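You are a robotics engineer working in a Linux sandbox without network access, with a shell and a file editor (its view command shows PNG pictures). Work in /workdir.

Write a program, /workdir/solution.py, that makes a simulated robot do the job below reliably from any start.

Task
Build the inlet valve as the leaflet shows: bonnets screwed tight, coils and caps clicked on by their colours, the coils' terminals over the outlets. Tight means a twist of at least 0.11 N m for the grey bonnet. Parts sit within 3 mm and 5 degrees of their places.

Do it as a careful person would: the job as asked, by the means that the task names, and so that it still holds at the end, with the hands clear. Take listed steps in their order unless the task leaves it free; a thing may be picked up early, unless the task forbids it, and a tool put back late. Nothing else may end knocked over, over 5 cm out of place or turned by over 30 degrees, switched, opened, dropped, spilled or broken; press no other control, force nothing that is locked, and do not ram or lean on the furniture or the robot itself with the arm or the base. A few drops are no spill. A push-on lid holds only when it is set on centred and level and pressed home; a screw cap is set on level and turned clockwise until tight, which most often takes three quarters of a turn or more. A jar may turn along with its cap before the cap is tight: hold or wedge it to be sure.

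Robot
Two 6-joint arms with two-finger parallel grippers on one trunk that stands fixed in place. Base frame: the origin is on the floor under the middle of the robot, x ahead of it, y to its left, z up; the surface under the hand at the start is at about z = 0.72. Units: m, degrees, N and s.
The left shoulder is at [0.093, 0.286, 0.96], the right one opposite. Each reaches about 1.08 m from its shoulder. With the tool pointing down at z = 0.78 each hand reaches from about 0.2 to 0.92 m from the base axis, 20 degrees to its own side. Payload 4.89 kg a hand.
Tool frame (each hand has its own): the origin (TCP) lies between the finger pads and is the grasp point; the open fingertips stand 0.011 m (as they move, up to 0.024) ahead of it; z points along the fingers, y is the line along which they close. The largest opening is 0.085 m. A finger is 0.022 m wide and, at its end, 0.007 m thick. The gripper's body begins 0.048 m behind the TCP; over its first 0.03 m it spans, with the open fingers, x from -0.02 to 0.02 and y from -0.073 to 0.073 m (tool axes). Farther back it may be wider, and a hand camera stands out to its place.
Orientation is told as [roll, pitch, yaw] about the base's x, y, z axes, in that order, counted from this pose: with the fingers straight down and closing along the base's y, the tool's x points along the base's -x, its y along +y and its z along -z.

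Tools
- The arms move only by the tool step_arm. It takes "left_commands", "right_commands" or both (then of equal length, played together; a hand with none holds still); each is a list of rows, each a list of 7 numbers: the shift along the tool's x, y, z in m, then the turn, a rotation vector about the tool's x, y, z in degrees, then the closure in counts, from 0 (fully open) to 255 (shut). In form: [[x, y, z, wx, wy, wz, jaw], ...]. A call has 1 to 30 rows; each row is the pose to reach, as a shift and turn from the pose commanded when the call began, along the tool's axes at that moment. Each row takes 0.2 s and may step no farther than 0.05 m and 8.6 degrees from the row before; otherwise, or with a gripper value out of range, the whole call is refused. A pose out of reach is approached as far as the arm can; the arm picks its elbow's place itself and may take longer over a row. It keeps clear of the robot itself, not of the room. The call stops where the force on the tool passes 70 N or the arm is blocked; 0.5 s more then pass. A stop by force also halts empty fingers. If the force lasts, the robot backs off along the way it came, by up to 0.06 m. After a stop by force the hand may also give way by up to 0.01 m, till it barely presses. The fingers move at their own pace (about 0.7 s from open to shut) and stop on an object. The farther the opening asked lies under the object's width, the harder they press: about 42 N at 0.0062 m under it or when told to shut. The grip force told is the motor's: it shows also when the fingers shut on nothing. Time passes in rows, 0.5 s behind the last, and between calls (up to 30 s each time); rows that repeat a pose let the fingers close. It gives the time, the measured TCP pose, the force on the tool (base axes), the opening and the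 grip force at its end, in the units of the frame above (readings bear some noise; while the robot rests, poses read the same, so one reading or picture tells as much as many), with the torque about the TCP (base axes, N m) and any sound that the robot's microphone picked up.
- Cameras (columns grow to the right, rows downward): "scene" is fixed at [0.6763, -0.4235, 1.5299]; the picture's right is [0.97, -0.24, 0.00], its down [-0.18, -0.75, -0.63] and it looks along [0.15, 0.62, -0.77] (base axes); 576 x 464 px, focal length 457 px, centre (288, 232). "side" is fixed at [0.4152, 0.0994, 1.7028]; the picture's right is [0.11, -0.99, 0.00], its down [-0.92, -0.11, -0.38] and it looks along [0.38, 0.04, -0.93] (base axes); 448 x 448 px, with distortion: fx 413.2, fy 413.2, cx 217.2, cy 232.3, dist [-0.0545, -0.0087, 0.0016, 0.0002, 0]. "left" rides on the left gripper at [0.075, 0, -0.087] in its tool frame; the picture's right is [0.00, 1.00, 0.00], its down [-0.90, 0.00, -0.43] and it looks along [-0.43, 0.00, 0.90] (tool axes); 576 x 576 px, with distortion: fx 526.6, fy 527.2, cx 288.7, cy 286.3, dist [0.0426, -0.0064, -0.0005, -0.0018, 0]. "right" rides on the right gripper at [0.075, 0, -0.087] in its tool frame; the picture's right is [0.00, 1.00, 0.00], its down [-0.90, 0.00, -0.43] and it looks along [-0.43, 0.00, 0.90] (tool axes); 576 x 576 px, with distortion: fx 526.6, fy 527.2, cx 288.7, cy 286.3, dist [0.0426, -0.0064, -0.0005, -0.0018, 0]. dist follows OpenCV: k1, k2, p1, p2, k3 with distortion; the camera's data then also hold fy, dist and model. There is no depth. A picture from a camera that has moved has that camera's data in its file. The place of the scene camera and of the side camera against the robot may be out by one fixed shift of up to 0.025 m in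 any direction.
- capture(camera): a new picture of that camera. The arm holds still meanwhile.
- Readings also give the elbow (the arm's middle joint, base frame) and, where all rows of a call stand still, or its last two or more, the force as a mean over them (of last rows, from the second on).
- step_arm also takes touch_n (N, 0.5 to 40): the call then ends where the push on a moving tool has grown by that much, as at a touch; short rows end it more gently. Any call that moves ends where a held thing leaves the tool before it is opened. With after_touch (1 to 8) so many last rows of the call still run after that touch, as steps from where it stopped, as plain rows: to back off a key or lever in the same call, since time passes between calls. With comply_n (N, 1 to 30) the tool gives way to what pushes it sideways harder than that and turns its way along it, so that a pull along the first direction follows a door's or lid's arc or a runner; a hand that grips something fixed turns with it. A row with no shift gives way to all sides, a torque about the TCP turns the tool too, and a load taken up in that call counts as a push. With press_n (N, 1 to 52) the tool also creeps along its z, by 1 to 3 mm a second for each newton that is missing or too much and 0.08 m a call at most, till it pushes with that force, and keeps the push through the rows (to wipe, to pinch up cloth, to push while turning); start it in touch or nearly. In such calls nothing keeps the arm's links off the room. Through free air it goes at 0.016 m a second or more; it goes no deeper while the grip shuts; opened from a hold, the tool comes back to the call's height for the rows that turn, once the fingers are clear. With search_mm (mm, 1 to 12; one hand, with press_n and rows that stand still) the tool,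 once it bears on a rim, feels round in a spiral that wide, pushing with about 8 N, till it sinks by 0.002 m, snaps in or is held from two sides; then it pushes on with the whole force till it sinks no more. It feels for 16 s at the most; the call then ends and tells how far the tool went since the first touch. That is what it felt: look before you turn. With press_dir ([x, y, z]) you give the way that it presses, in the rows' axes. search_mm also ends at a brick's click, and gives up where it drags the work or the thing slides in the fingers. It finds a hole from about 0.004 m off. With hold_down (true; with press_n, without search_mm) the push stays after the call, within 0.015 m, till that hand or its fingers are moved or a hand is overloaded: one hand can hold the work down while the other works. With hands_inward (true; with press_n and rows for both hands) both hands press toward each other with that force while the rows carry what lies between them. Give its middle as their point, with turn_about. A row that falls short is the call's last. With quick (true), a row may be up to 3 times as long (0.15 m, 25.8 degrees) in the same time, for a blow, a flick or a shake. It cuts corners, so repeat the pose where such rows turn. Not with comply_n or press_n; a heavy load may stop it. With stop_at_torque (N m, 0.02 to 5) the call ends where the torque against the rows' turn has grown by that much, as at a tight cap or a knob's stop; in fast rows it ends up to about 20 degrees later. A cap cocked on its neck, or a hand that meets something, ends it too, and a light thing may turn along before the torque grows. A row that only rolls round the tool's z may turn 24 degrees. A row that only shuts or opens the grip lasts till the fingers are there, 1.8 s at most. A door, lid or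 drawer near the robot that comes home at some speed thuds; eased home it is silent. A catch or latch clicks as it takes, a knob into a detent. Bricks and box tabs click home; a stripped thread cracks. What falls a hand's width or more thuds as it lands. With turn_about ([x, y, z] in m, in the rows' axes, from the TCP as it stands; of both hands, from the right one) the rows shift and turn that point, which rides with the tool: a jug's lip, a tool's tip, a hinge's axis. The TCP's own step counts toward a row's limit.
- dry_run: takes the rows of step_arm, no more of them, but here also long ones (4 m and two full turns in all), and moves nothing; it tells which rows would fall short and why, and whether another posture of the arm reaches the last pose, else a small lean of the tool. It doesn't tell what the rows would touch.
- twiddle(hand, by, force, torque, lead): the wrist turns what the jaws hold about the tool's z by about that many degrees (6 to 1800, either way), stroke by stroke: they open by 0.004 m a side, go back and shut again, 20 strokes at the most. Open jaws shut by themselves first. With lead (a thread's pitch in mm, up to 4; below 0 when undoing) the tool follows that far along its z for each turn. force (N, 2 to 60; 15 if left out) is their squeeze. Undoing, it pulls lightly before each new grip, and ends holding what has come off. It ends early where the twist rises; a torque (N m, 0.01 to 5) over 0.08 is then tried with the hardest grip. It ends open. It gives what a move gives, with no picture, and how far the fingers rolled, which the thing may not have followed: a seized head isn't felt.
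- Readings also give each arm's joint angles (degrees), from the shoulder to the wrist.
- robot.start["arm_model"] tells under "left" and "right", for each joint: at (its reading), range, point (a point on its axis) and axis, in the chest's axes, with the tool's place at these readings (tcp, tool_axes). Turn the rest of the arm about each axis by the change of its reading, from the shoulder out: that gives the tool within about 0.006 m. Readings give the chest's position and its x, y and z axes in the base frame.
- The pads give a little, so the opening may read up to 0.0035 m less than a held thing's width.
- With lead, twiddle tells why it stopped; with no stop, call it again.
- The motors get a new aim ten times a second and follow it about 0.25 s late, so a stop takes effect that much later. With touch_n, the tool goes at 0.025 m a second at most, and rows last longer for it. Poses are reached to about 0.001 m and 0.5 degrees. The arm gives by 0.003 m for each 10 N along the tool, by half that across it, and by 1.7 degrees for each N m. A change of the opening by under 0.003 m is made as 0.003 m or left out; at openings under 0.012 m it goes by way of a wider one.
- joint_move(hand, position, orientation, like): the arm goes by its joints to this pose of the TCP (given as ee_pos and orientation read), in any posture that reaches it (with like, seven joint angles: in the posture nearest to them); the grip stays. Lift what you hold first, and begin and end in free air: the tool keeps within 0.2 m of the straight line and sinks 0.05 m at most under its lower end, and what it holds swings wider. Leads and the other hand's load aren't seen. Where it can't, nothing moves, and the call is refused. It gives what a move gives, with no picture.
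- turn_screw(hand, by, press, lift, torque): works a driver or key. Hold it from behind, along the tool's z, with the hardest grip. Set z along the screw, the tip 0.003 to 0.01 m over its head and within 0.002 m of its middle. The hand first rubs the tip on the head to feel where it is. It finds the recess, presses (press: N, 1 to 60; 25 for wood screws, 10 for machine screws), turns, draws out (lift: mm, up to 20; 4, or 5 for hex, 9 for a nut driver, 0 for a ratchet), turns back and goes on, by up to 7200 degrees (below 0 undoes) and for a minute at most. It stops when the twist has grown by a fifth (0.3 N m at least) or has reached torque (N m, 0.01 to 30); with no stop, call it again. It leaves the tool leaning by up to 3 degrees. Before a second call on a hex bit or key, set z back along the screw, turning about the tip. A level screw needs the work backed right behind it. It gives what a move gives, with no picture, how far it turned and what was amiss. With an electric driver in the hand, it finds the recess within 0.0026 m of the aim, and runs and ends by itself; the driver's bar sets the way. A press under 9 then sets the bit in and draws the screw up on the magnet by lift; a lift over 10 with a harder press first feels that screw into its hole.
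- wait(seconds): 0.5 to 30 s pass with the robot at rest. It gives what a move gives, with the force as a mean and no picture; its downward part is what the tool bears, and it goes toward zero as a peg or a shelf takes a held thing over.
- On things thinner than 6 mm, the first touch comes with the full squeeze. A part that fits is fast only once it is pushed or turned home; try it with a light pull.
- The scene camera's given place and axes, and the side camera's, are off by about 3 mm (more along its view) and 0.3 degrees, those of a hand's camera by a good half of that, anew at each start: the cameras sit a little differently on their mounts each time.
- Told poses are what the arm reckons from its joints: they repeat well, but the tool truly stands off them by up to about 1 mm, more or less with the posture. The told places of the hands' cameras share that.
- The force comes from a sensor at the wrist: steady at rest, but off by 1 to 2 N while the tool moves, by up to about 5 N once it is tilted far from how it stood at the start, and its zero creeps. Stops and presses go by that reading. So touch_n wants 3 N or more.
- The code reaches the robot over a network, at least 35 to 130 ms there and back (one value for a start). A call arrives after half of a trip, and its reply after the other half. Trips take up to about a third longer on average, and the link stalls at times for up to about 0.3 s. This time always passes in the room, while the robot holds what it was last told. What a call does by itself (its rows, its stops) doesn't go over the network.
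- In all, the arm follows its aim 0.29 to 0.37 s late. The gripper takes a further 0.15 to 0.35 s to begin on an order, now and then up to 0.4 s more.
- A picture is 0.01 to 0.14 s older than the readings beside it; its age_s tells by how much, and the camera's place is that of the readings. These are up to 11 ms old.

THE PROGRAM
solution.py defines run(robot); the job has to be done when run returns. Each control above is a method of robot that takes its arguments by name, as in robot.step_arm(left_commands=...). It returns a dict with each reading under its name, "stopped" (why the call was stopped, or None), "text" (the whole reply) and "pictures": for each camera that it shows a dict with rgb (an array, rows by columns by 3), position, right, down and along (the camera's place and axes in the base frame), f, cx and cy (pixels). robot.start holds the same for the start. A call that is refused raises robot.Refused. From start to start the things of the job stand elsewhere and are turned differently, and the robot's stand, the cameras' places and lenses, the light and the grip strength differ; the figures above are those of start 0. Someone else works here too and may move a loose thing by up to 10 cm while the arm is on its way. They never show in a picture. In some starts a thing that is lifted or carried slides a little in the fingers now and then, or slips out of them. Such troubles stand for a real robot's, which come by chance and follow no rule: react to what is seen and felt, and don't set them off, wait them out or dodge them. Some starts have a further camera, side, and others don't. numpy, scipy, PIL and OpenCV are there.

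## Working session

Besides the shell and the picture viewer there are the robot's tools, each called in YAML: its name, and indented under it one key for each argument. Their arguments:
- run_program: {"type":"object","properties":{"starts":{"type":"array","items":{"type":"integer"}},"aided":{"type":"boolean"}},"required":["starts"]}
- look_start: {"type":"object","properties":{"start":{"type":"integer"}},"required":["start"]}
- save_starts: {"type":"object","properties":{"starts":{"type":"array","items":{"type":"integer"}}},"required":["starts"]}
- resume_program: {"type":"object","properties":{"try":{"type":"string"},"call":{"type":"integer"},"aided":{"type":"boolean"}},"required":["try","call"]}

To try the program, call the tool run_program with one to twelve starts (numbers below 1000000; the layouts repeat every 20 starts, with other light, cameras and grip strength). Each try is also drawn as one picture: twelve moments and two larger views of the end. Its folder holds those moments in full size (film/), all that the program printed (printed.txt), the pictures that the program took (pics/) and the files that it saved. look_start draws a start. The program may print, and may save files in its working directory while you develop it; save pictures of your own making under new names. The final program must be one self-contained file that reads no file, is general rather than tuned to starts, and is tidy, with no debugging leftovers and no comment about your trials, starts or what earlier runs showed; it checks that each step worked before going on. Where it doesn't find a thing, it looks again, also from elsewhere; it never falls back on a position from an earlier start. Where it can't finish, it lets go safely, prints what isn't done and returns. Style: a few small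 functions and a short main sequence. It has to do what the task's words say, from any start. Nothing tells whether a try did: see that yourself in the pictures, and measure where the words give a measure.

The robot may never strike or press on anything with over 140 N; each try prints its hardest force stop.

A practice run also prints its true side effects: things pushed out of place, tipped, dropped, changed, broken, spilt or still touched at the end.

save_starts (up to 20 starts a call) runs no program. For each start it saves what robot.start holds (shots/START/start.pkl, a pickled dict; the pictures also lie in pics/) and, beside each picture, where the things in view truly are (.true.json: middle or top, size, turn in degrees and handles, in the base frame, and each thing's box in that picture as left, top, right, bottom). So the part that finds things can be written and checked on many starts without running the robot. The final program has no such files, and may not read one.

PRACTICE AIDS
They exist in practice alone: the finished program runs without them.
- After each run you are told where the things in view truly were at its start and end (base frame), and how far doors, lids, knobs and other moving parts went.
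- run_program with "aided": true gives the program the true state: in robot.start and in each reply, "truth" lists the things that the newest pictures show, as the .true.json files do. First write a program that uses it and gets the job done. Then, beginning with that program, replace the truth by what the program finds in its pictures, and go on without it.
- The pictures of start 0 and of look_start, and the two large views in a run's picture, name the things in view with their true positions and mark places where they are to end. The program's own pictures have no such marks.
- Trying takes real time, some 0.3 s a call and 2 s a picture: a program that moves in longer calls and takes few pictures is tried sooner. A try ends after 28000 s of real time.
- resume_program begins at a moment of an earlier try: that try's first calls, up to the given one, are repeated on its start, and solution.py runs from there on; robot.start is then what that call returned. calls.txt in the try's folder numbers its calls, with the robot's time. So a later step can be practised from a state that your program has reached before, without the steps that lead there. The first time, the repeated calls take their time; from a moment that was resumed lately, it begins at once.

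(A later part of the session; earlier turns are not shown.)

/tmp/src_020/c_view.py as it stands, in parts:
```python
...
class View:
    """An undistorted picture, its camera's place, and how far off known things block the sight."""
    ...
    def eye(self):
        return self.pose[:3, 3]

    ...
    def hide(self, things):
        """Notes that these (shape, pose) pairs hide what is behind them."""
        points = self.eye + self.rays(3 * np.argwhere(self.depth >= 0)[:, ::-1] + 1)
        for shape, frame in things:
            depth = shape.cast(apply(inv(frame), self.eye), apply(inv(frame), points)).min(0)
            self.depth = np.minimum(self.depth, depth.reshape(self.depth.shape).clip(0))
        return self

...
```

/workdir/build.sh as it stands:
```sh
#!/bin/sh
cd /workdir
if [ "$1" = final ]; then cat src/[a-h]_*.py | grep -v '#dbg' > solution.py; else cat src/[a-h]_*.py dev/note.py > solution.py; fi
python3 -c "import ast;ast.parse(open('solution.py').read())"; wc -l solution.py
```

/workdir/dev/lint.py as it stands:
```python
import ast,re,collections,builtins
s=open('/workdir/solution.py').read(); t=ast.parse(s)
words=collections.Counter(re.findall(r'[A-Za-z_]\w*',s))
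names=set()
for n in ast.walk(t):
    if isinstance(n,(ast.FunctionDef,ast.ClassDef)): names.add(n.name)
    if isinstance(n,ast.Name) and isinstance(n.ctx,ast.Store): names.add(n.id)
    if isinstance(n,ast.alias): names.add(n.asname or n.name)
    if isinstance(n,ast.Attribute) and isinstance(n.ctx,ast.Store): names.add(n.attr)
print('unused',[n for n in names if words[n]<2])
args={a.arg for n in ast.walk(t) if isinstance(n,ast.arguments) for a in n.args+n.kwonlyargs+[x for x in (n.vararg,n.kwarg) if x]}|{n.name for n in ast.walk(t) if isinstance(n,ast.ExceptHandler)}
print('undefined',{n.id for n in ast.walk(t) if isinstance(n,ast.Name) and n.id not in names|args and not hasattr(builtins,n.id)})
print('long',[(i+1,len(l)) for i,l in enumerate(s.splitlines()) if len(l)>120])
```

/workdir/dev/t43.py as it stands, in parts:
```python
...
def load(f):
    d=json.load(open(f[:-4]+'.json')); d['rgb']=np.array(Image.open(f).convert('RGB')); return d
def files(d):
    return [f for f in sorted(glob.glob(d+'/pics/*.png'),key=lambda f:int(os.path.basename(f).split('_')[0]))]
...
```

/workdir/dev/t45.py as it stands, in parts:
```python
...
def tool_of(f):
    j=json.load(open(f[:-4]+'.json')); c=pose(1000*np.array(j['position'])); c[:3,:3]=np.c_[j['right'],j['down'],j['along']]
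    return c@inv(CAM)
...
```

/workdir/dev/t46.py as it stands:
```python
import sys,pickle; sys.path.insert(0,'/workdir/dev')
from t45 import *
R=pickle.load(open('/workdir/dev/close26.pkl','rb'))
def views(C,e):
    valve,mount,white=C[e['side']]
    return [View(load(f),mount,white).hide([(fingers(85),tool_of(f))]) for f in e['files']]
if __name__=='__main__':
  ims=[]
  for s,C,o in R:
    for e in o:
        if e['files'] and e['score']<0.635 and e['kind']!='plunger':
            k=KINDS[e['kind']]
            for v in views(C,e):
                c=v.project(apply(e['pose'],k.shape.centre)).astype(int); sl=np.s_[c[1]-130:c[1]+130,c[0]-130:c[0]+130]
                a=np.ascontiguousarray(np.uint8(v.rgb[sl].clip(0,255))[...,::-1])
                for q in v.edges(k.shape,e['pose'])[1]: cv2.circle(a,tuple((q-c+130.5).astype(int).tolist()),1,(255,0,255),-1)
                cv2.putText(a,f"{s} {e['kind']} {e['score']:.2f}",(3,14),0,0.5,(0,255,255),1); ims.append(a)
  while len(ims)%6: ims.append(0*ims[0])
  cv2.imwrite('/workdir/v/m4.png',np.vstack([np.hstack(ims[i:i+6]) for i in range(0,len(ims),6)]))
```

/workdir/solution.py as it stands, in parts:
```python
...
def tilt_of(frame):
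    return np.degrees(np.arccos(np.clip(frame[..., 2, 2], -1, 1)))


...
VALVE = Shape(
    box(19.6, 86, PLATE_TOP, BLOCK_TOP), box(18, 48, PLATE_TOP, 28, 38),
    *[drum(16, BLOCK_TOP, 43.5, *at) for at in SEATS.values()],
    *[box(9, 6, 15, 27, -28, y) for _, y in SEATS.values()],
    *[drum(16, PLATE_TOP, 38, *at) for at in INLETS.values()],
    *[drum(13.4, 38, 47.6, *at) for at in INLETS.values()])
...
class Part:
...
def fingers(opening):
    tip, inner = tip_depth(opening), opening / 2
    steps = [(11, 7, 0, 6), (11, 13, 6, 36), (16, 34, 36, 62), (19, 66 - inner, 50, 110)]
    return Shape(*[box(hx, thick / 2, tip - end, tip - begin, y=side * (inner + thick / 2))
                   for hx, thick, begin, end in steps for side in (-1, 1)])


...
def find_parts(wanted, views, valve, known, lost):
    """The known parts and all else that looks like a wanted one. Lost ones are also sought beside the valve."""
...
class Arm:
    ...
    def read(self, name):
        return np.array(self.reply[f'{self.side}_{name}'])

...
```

View /workdir/v/m5.png

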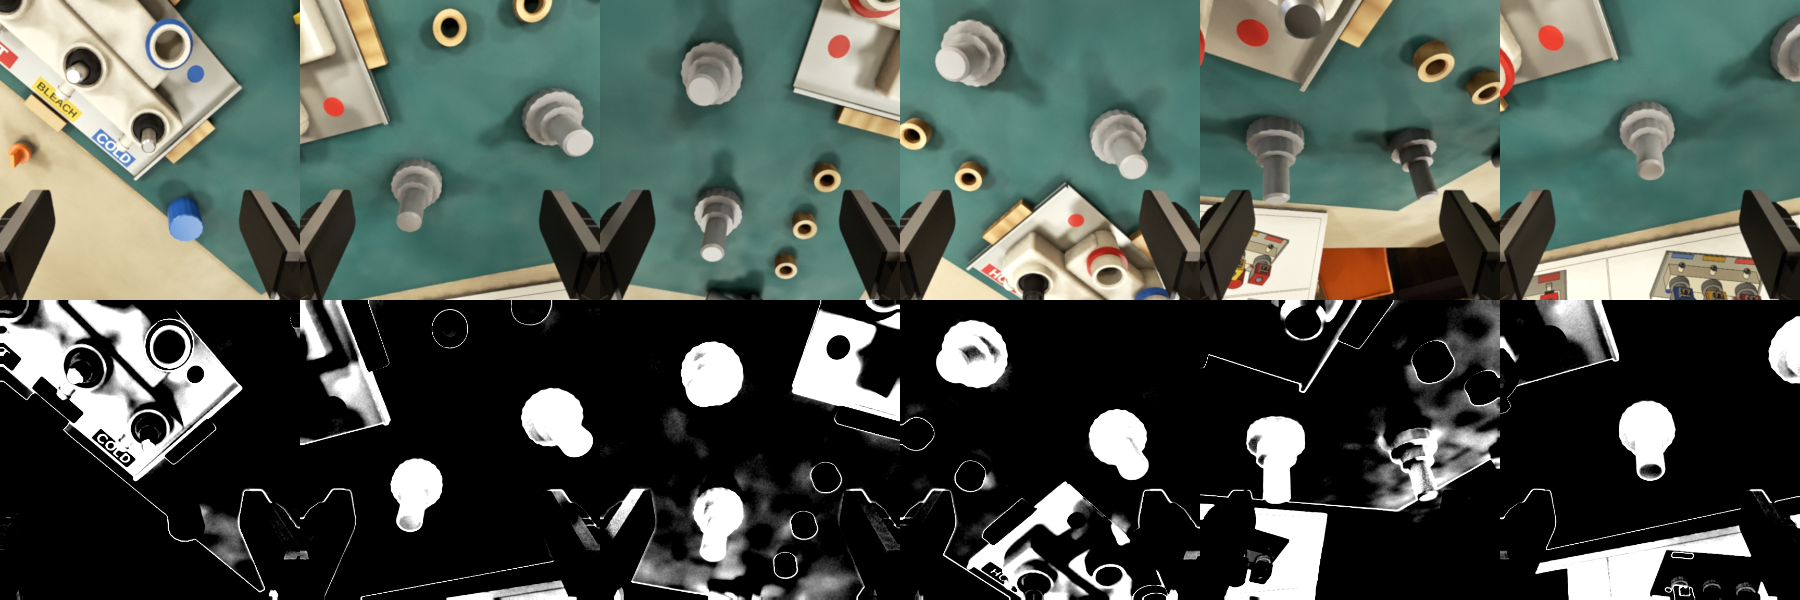

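View /workdir/v/m6.png

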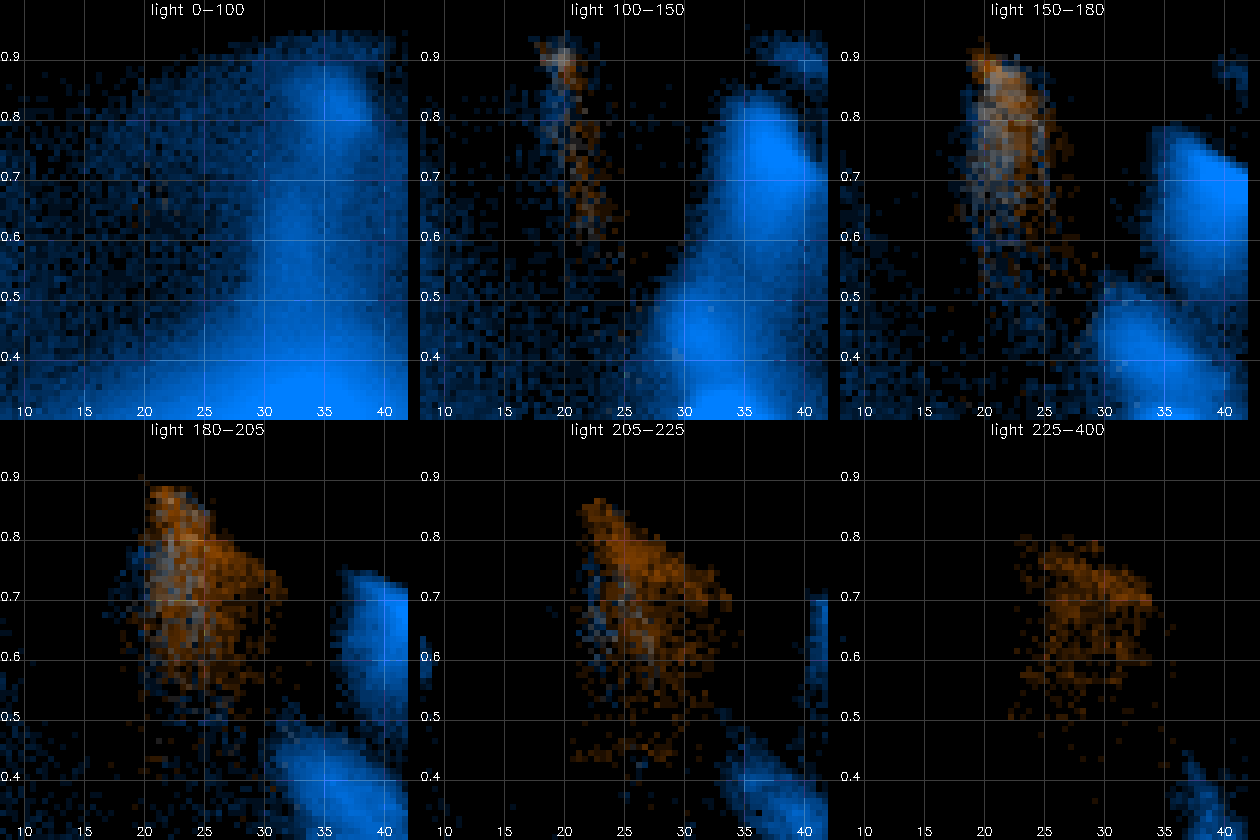

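```bash
cd /workdir && python3 - <<'E'
import pickle,numpy as np
IN,OUT=pickle.load(open('dev/orange.pkl','rb'))
OUT=OUT[(OUT[:,0]>28)&(OUT[:,2]>150)]
ramp=lambda v,a,b:np.clip((v-a)/(b-a),0,1)
def t(a,lo,hi,dh,ds):
    g=ramp(a[:,2],lo,hi); return ramp(abs(a[:,0]-22-dh*g),10,6)*ramp(a[:,1]+ds*g,0.49,0.63)
for p in [(160,240,0,0)]+[(lo,hi,dh,ds) for lo,hi in ((160,240),(180,230),(170,230)) for dh in (4,5,6) for ds in (0.12,0.16,0.2)]:
    a=t(IN,*p); b=t(OUT,*p)
    per=sorted(round(float(a[(IN[:,3]==s)&(IN[:,4]==c)].mean()),2) for s in range(140,160) for c in (0,1))
    print(p,'in',round(a.mean(),3),per[:4],'wood px>0.4:',(b>0.4).sum(),'worst run',max((b[OUT[:,3]==s]>0.4).sum() for s in range(140,160)),'of',len(b))
E
grep -n "HUES\|orange" src/*.py
```

```text
(160, 240, 0, 0) in 0.872 [0.49, 0.59, 0.69, 0.7] wood px>0.4: 0 worst run 0 of 120672
(160, 240, 4, 0.12) in 0.954 [0.79, 0.83, 0.86, 0.89] wood px>0.4: 0 worst run 0 of 120672
(160, 240, 4, 0.16) in 0.958 [0.82, 0.84, 0.87, 0.89] wood px>0.4: 2 worst run 2 of 120672
(160, 240, 4, 0.2) in 0.96 [0.84, 0.84, 0.89, 0.89] wood px>0.4: 11 worst run 7 of 120672
(160, 240, 5, 0.12) in 0.96 [0.83, 0.86, 0.87, 0.89] wood px>0.4: 2 worst run 2 of 120672
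(160, 240, 5, 0.16) in 0.964 [0.86, 0.87, 0.89, 0.91] wood px>0.4: 9 worst run 9 of 120672
(160, 240, 5, 0.2) in 0.967 [0.88, 0.88, 0.9, 0.91] wood px>0.4: 21 worst run 17 of 120672
(160, 240, 6, 0.12) in 0.963 [0.85, 0.88, 0.88, 0.89] wood px>0.4: 11 worst run 11 of 120672
(160, 240, 6, 0.16) in 0.967 [0.88, 0.89, 0.89, 0.91] wood px>0.4: 17 worst run 17 of 120672
(160, 240, 6, 0.2) in 0.97 [0.9, 0.9, 0.91, 0.92] wood px>0.4: 32 worst run 28 of 120672
(180, 230, 4, 0.12) in 0.949 [0.79, 0.83, 0.83, 0.88] wood px>0.4: 0 worst run 0 of 120672
(180, 230, 4, 0.16) in 0.952 [0.82, 0.84, 0.84, 0.88] wood px>0.4: 0 worst run 0 of 120672
(180, 230, 4, 0.2) in 0.954 [0.84, 0.84, 0.85, 0.88] wood px>0.4: 1 worst run 1 of 120672
(180, 230, 5, 0.12) in 0.954 [0.83, 0.84, 0.86, 0.88] wood px>0.4: 0 worst run 0 of 120672
(180, 230, 5, 0.16) in 0.957 [0.85, 0.86, 0.87, 0.89] wood px>0.4: 0 worst run 0 of 120672
(180, 230, 5, 0.2) in 0.96 [0.86, 0.87, 0.88, 0.89] wood px>0.4: 4 worst run 4 of 120672
(180, 230, 6, 0.12) in 0.957 [0.85, 0.85, 0.88, 0.88] wood px>0.4: 1 worst run 1 of 120672
(180, 230, 6, 0.16) in 0.96 [0.86, 0.88, 0.89, 0.89] wood px>0.4: 5 worst run 5 of 120672
(180, 230, 6, 0.2) in 0.963 [0.87, 0.89, 0.89, 0.9] wood px>0.4: 15 worst run 15 of 120672
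(170, 230, 4, 0.12) in 0.954 [0.81, 0.84, 0.85, 0.89] wood px>0.4: 0 worst run 0 of 120672
(170, 230, 4, 0.16) in 0.958 [0.83, 0.84, 0.87, 0.9] wood px>0.4: 1 worst run 1 of 120672
(170, 230, 4, 0.2) in 0.96 [0.85, 0.86, 0.88, 0.9] wood px>0.4: 6 worst run 6 of 120672
(170, 230, 5, 0.12) in 0.96 [0.84, 0.87, 0.87, 0.89] wood px>0.4: 2 worst run 2 of 120672
(170, 230, 5, 0.16) in 0.963 [0.87, 0.88, 0.88, 0.91] wood px>0.4: 9 worst run 9 of 120672
(170, 230, 5, 0.2) in 0.966 [0.88, 0.89, 0.89, 0.91] wood px>0.4: 13 worst run 13 of 120672
(170, 230, 6, 0.12) in 0.963 [0.86, 0.88, 0.89, 0.89] wood px>0.4: 10 worst run 10 of 120672
(170, 230, 6, 0.16) in 0.966 [0.89, 0.89, 0.89, 0.91] wood px>0.4: 17 worst run 17 of 120672
(170, 230, 6, 0.2) in 0.969 [0.9, 0.9, 0.91, 0.91] wood px>0.4: 28 worst run 28 of 120672
src/b_models.py:97:                                        (BONNET, 'grey', SEATS), (STRAINER, 'orange', INLETS),
src/c_view.py:5:HUES = {'red': (0, 12, 0.3), 'orange': (22, 8, 0.56), 'yellow': (49, 11, 0.5), 'blue': (220, 14, 0.33),
src/c_view.py:101:                middle, width, least = HUES[colour]
```

```bash
cd /workdir && python3 - <<'E'
f='src/c_view.py'; s=open(f).read()
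a="""HUES = {'red': (0, 12, 0.3), 'orange': (22, 8, 0.56), 'yellow': (49, 11, 0.5), 'blue': (220, 14, 0.33),
        'green': (175, 30, 0.25)}       # the hue, its leeway, the least saturation
"""
b="""# For each colour: its hue, the hue's leeway, the least saturation.
HUES = {'red': (0, 12, 0.3), 'yellow': (49, 11, 0.5), 'blue': (220, 14, 0.33), 'green': (175, 30, 0.25)}
"""
assert a in s; s=s.replace(a,b)
a="""            else:
                middle, width, least = HUES[colour]
"""
b="""            elif colour == 'orange':    # it is near the colour of wood; bright light makes both paler and yellower
                glare = ramp(light, 170, 230)
                fit = ramp(abs(hue - 22 - 5 * glare), 10, 6) * ramp(strength + 0.16 * glare, 0.49, 0.63)
"""+a
assert a in s; s=s.replace(a,b)
open(f,'w').write(s)
E
./build.sh final && diff solution.py dev/keep/solution_025.py; python3 dev/lint.py; cat > dev/t49.py <<'E'
import sys,pickle; sys.path[:0]=['/workdir/dev','/workdir/dev/keep']
from t46 import *
import solution as new, solution_025 as old
def job(r):
    s,C,o=r; st=[e for e in o if e['files'] and e['kind']=='strainer']; line=f'{s}'
    d=os.path.dirname(os.path.dirname(st[0]['files'][0]))
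    F=[f for f in files(d) if not os.path.basename(f).startswith('000_')][8:20]
    for M in (old,new):
        sort=[M.Part(M.STRAINER,'orange',np.eye(4))]
        def V(f):
            sd=f.split('_')[-1][:-4]; return M.View(load(f),*C[sd][1:]).hide([(fingers(85),tool_of(f)),(VALVE,C[sd][0])])
        loose=[]; t=time.time()
        for sd in ('right','left'): loose=M.find_parts(sort,[V(f) for f in F if sd in os.path.basename(f)],C[sd][0],loose,set())
        t=time.time()-t
        tr=lambda p:min(norm(p.middle-1000*np.array(e['truth']['centre'])) for e in st)<10
        close=[]
        for e in st:
            ps=[p for p in M.find_parts(sort,[V(f) for f in e['files']],C[e['side']][0],[],set()) if norm(p.middle-1000*np.array(e['truth']['centre']))<10]
            close.append(f"{ps[0].score:.2f}/{tilt_of(ps[0].pose)-e['truth']['tilt']:+.0f}" if ps else 'none')
        line+=f" | survey {' '.join(f'{p.score:.2f}'+'F'*(not tr(p)) for p in loose)} ({t:.0f}s) close {' '.join(close)}"
    return line
if __name__=='__main__':
    for l in Pool(2).map(job,R,1): print(l)
E
python3 dev/t49.py
```

```text
1312 solution.py
288,289c288,289
< # For each colour: its hue, the hue's leeway, the least saturation.
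< HUES = {'red': (0, 12, 0.3), 'yellow': (49, 11, 0.5), 'blue': (220, 14, 0.33), 'green': (175, 30, 0.25)}
---
> HUES = {'red': (0, 12, 0.3), 'orange': (22, 8, 0.56), 'yellow': (49, 11, 0.5), 'blue': (220, 14, 0.33),
>         'green': (175, 30, 0.25)}       # the hue, its leeway, the least saturation
383,385d382
<             elif colour == 'orange':    # it is near the colour of wood; bright light makes both paler and yellower
<                 glare = ramp(light, 170, 230)
<                 fit = ramp(abs(hue - 22 - 5 * glare), 10, 6) * ramp(strength + 0.16 * glare, 0.49, 0.63)
unused ['run']
undefined set()
long []
140 | survey 0.84 0.80 (3s) close 0.87/+0 0.85/+0 | survey 0.84 0.80 (3s) close 0.87/+0 0.85/+0
141 | survey 0.81 0.78 (3s) close 0.82/+0 0.82/+0 | survey 0.85 0.84 (4s) close 0.87/+0 0.85/+0
142 | survey 0.85 0.82 (4s) close 0.84/+0 0.86/+0 | survey 0.85 0.82 (4s) close 0.84/+0 0.87/+0
143 | survey 0.82 0.76 (6s) close 0.86/+0 0.86/+0 | survey 0.84 0.78 (6s) close 0.88/+0 0.88/+0
144 | survey 0.69 0.68 (4s) close 0.75/+0 0.68/+0 | survey 0.80 0.79 (4s) close 0.86/+0 0.83/+0
145 | survey 0.86 0.82 (5s) close 0.84/+0 0.89/+0 | survey 0.86 0.83 (5s) close 0.84/+0 0.89/+0
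146 | survey 0.80 0.76 (6s) close 0.79/+0 0.82/+0 | survey 0.85 0.77 (6s) close 0.86/+0 0.82/+0
147 | survey 0.75 0.73 (5s) close 0.70/+0 0.77/+0 | survey 0.83 0.83 (5s) close 0.87/+0 0.85/+0
148 | survey 0.84 0.84 (4s) close 0.87/+0 0.88/+0 | survey 0.84 0.84 (4s) close 0.87/+0 0.87/+0
149 | survey 0.80 0.80 (4s) close 0.75/+0 0.73/+0 | survey 0.85 0.85 (3s) close 0.85/+0 0.86/+0
150 | survey 0.72 0.66 (3s) close 0.69/+4 0.78/+0 | survey 0.73 0.68 (4s) close 0.77/+4 0.88/+0
151 | survey 0.74 0.72 (6s) close 0.70/+0 0.81/+0 | survey 0.77 0.72 (5s) close 0.79/+0 0.84/+0
152 | survey 0.67 0.49 (5s) close 0.73/+0 none | survey 0.76 0.69 (4s) close 0.86/+0 0.70/-0
153 | survey 0.84 0.80 (4s) close 0.80/+0 0.79/+0 | survey 0.86 0.85 (4s) close 0.86/+0 0.86/+0
154 | survey 0.86 0.84 (4s) close 0.87/+0 0.79/+0 | survey 0.87 0.85 (4s) close 0.87/+0 0.85/+0
155 | survey 0.87 0.82 (4s) close 0.88/+0 0.85/+0 | survey 0.87 0.82 (4s) close 0.88/+0 0.85/+0
156 | survey 0.83 0.80 (4s) close 0.82/+0 0.80/+0 | survey 0.84 0.82 (4s) close 0.84/+0 0.82/+0
157 | survey 0.82 0.82 (6s) close 0.84/+0 0.84/+0 | survey 0.82 0.82 (6s) close 0.85/+0 0.85/+0
158 | survey 0.82 0.59 (9s) close 0.58/+3 0.77/+0 | survey 0.85 0.71 (9s) close 0.79/+3 0.82/+0
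159 | survey 0.82 0.73 (4s) close 0.63/+4 0.86/+0 | survey 0.83 0.76 (5s) close 0.70/+4 0.85/+0
```

```bash
cd /workdir && cp solution.py dev/keep/solution_029.py && cp -r src dev/keep/src_029 && grep -c "^def run" solution.py && grep -nE "dbg|truth|open\(|pickle" solution.py
```

```text
1
```

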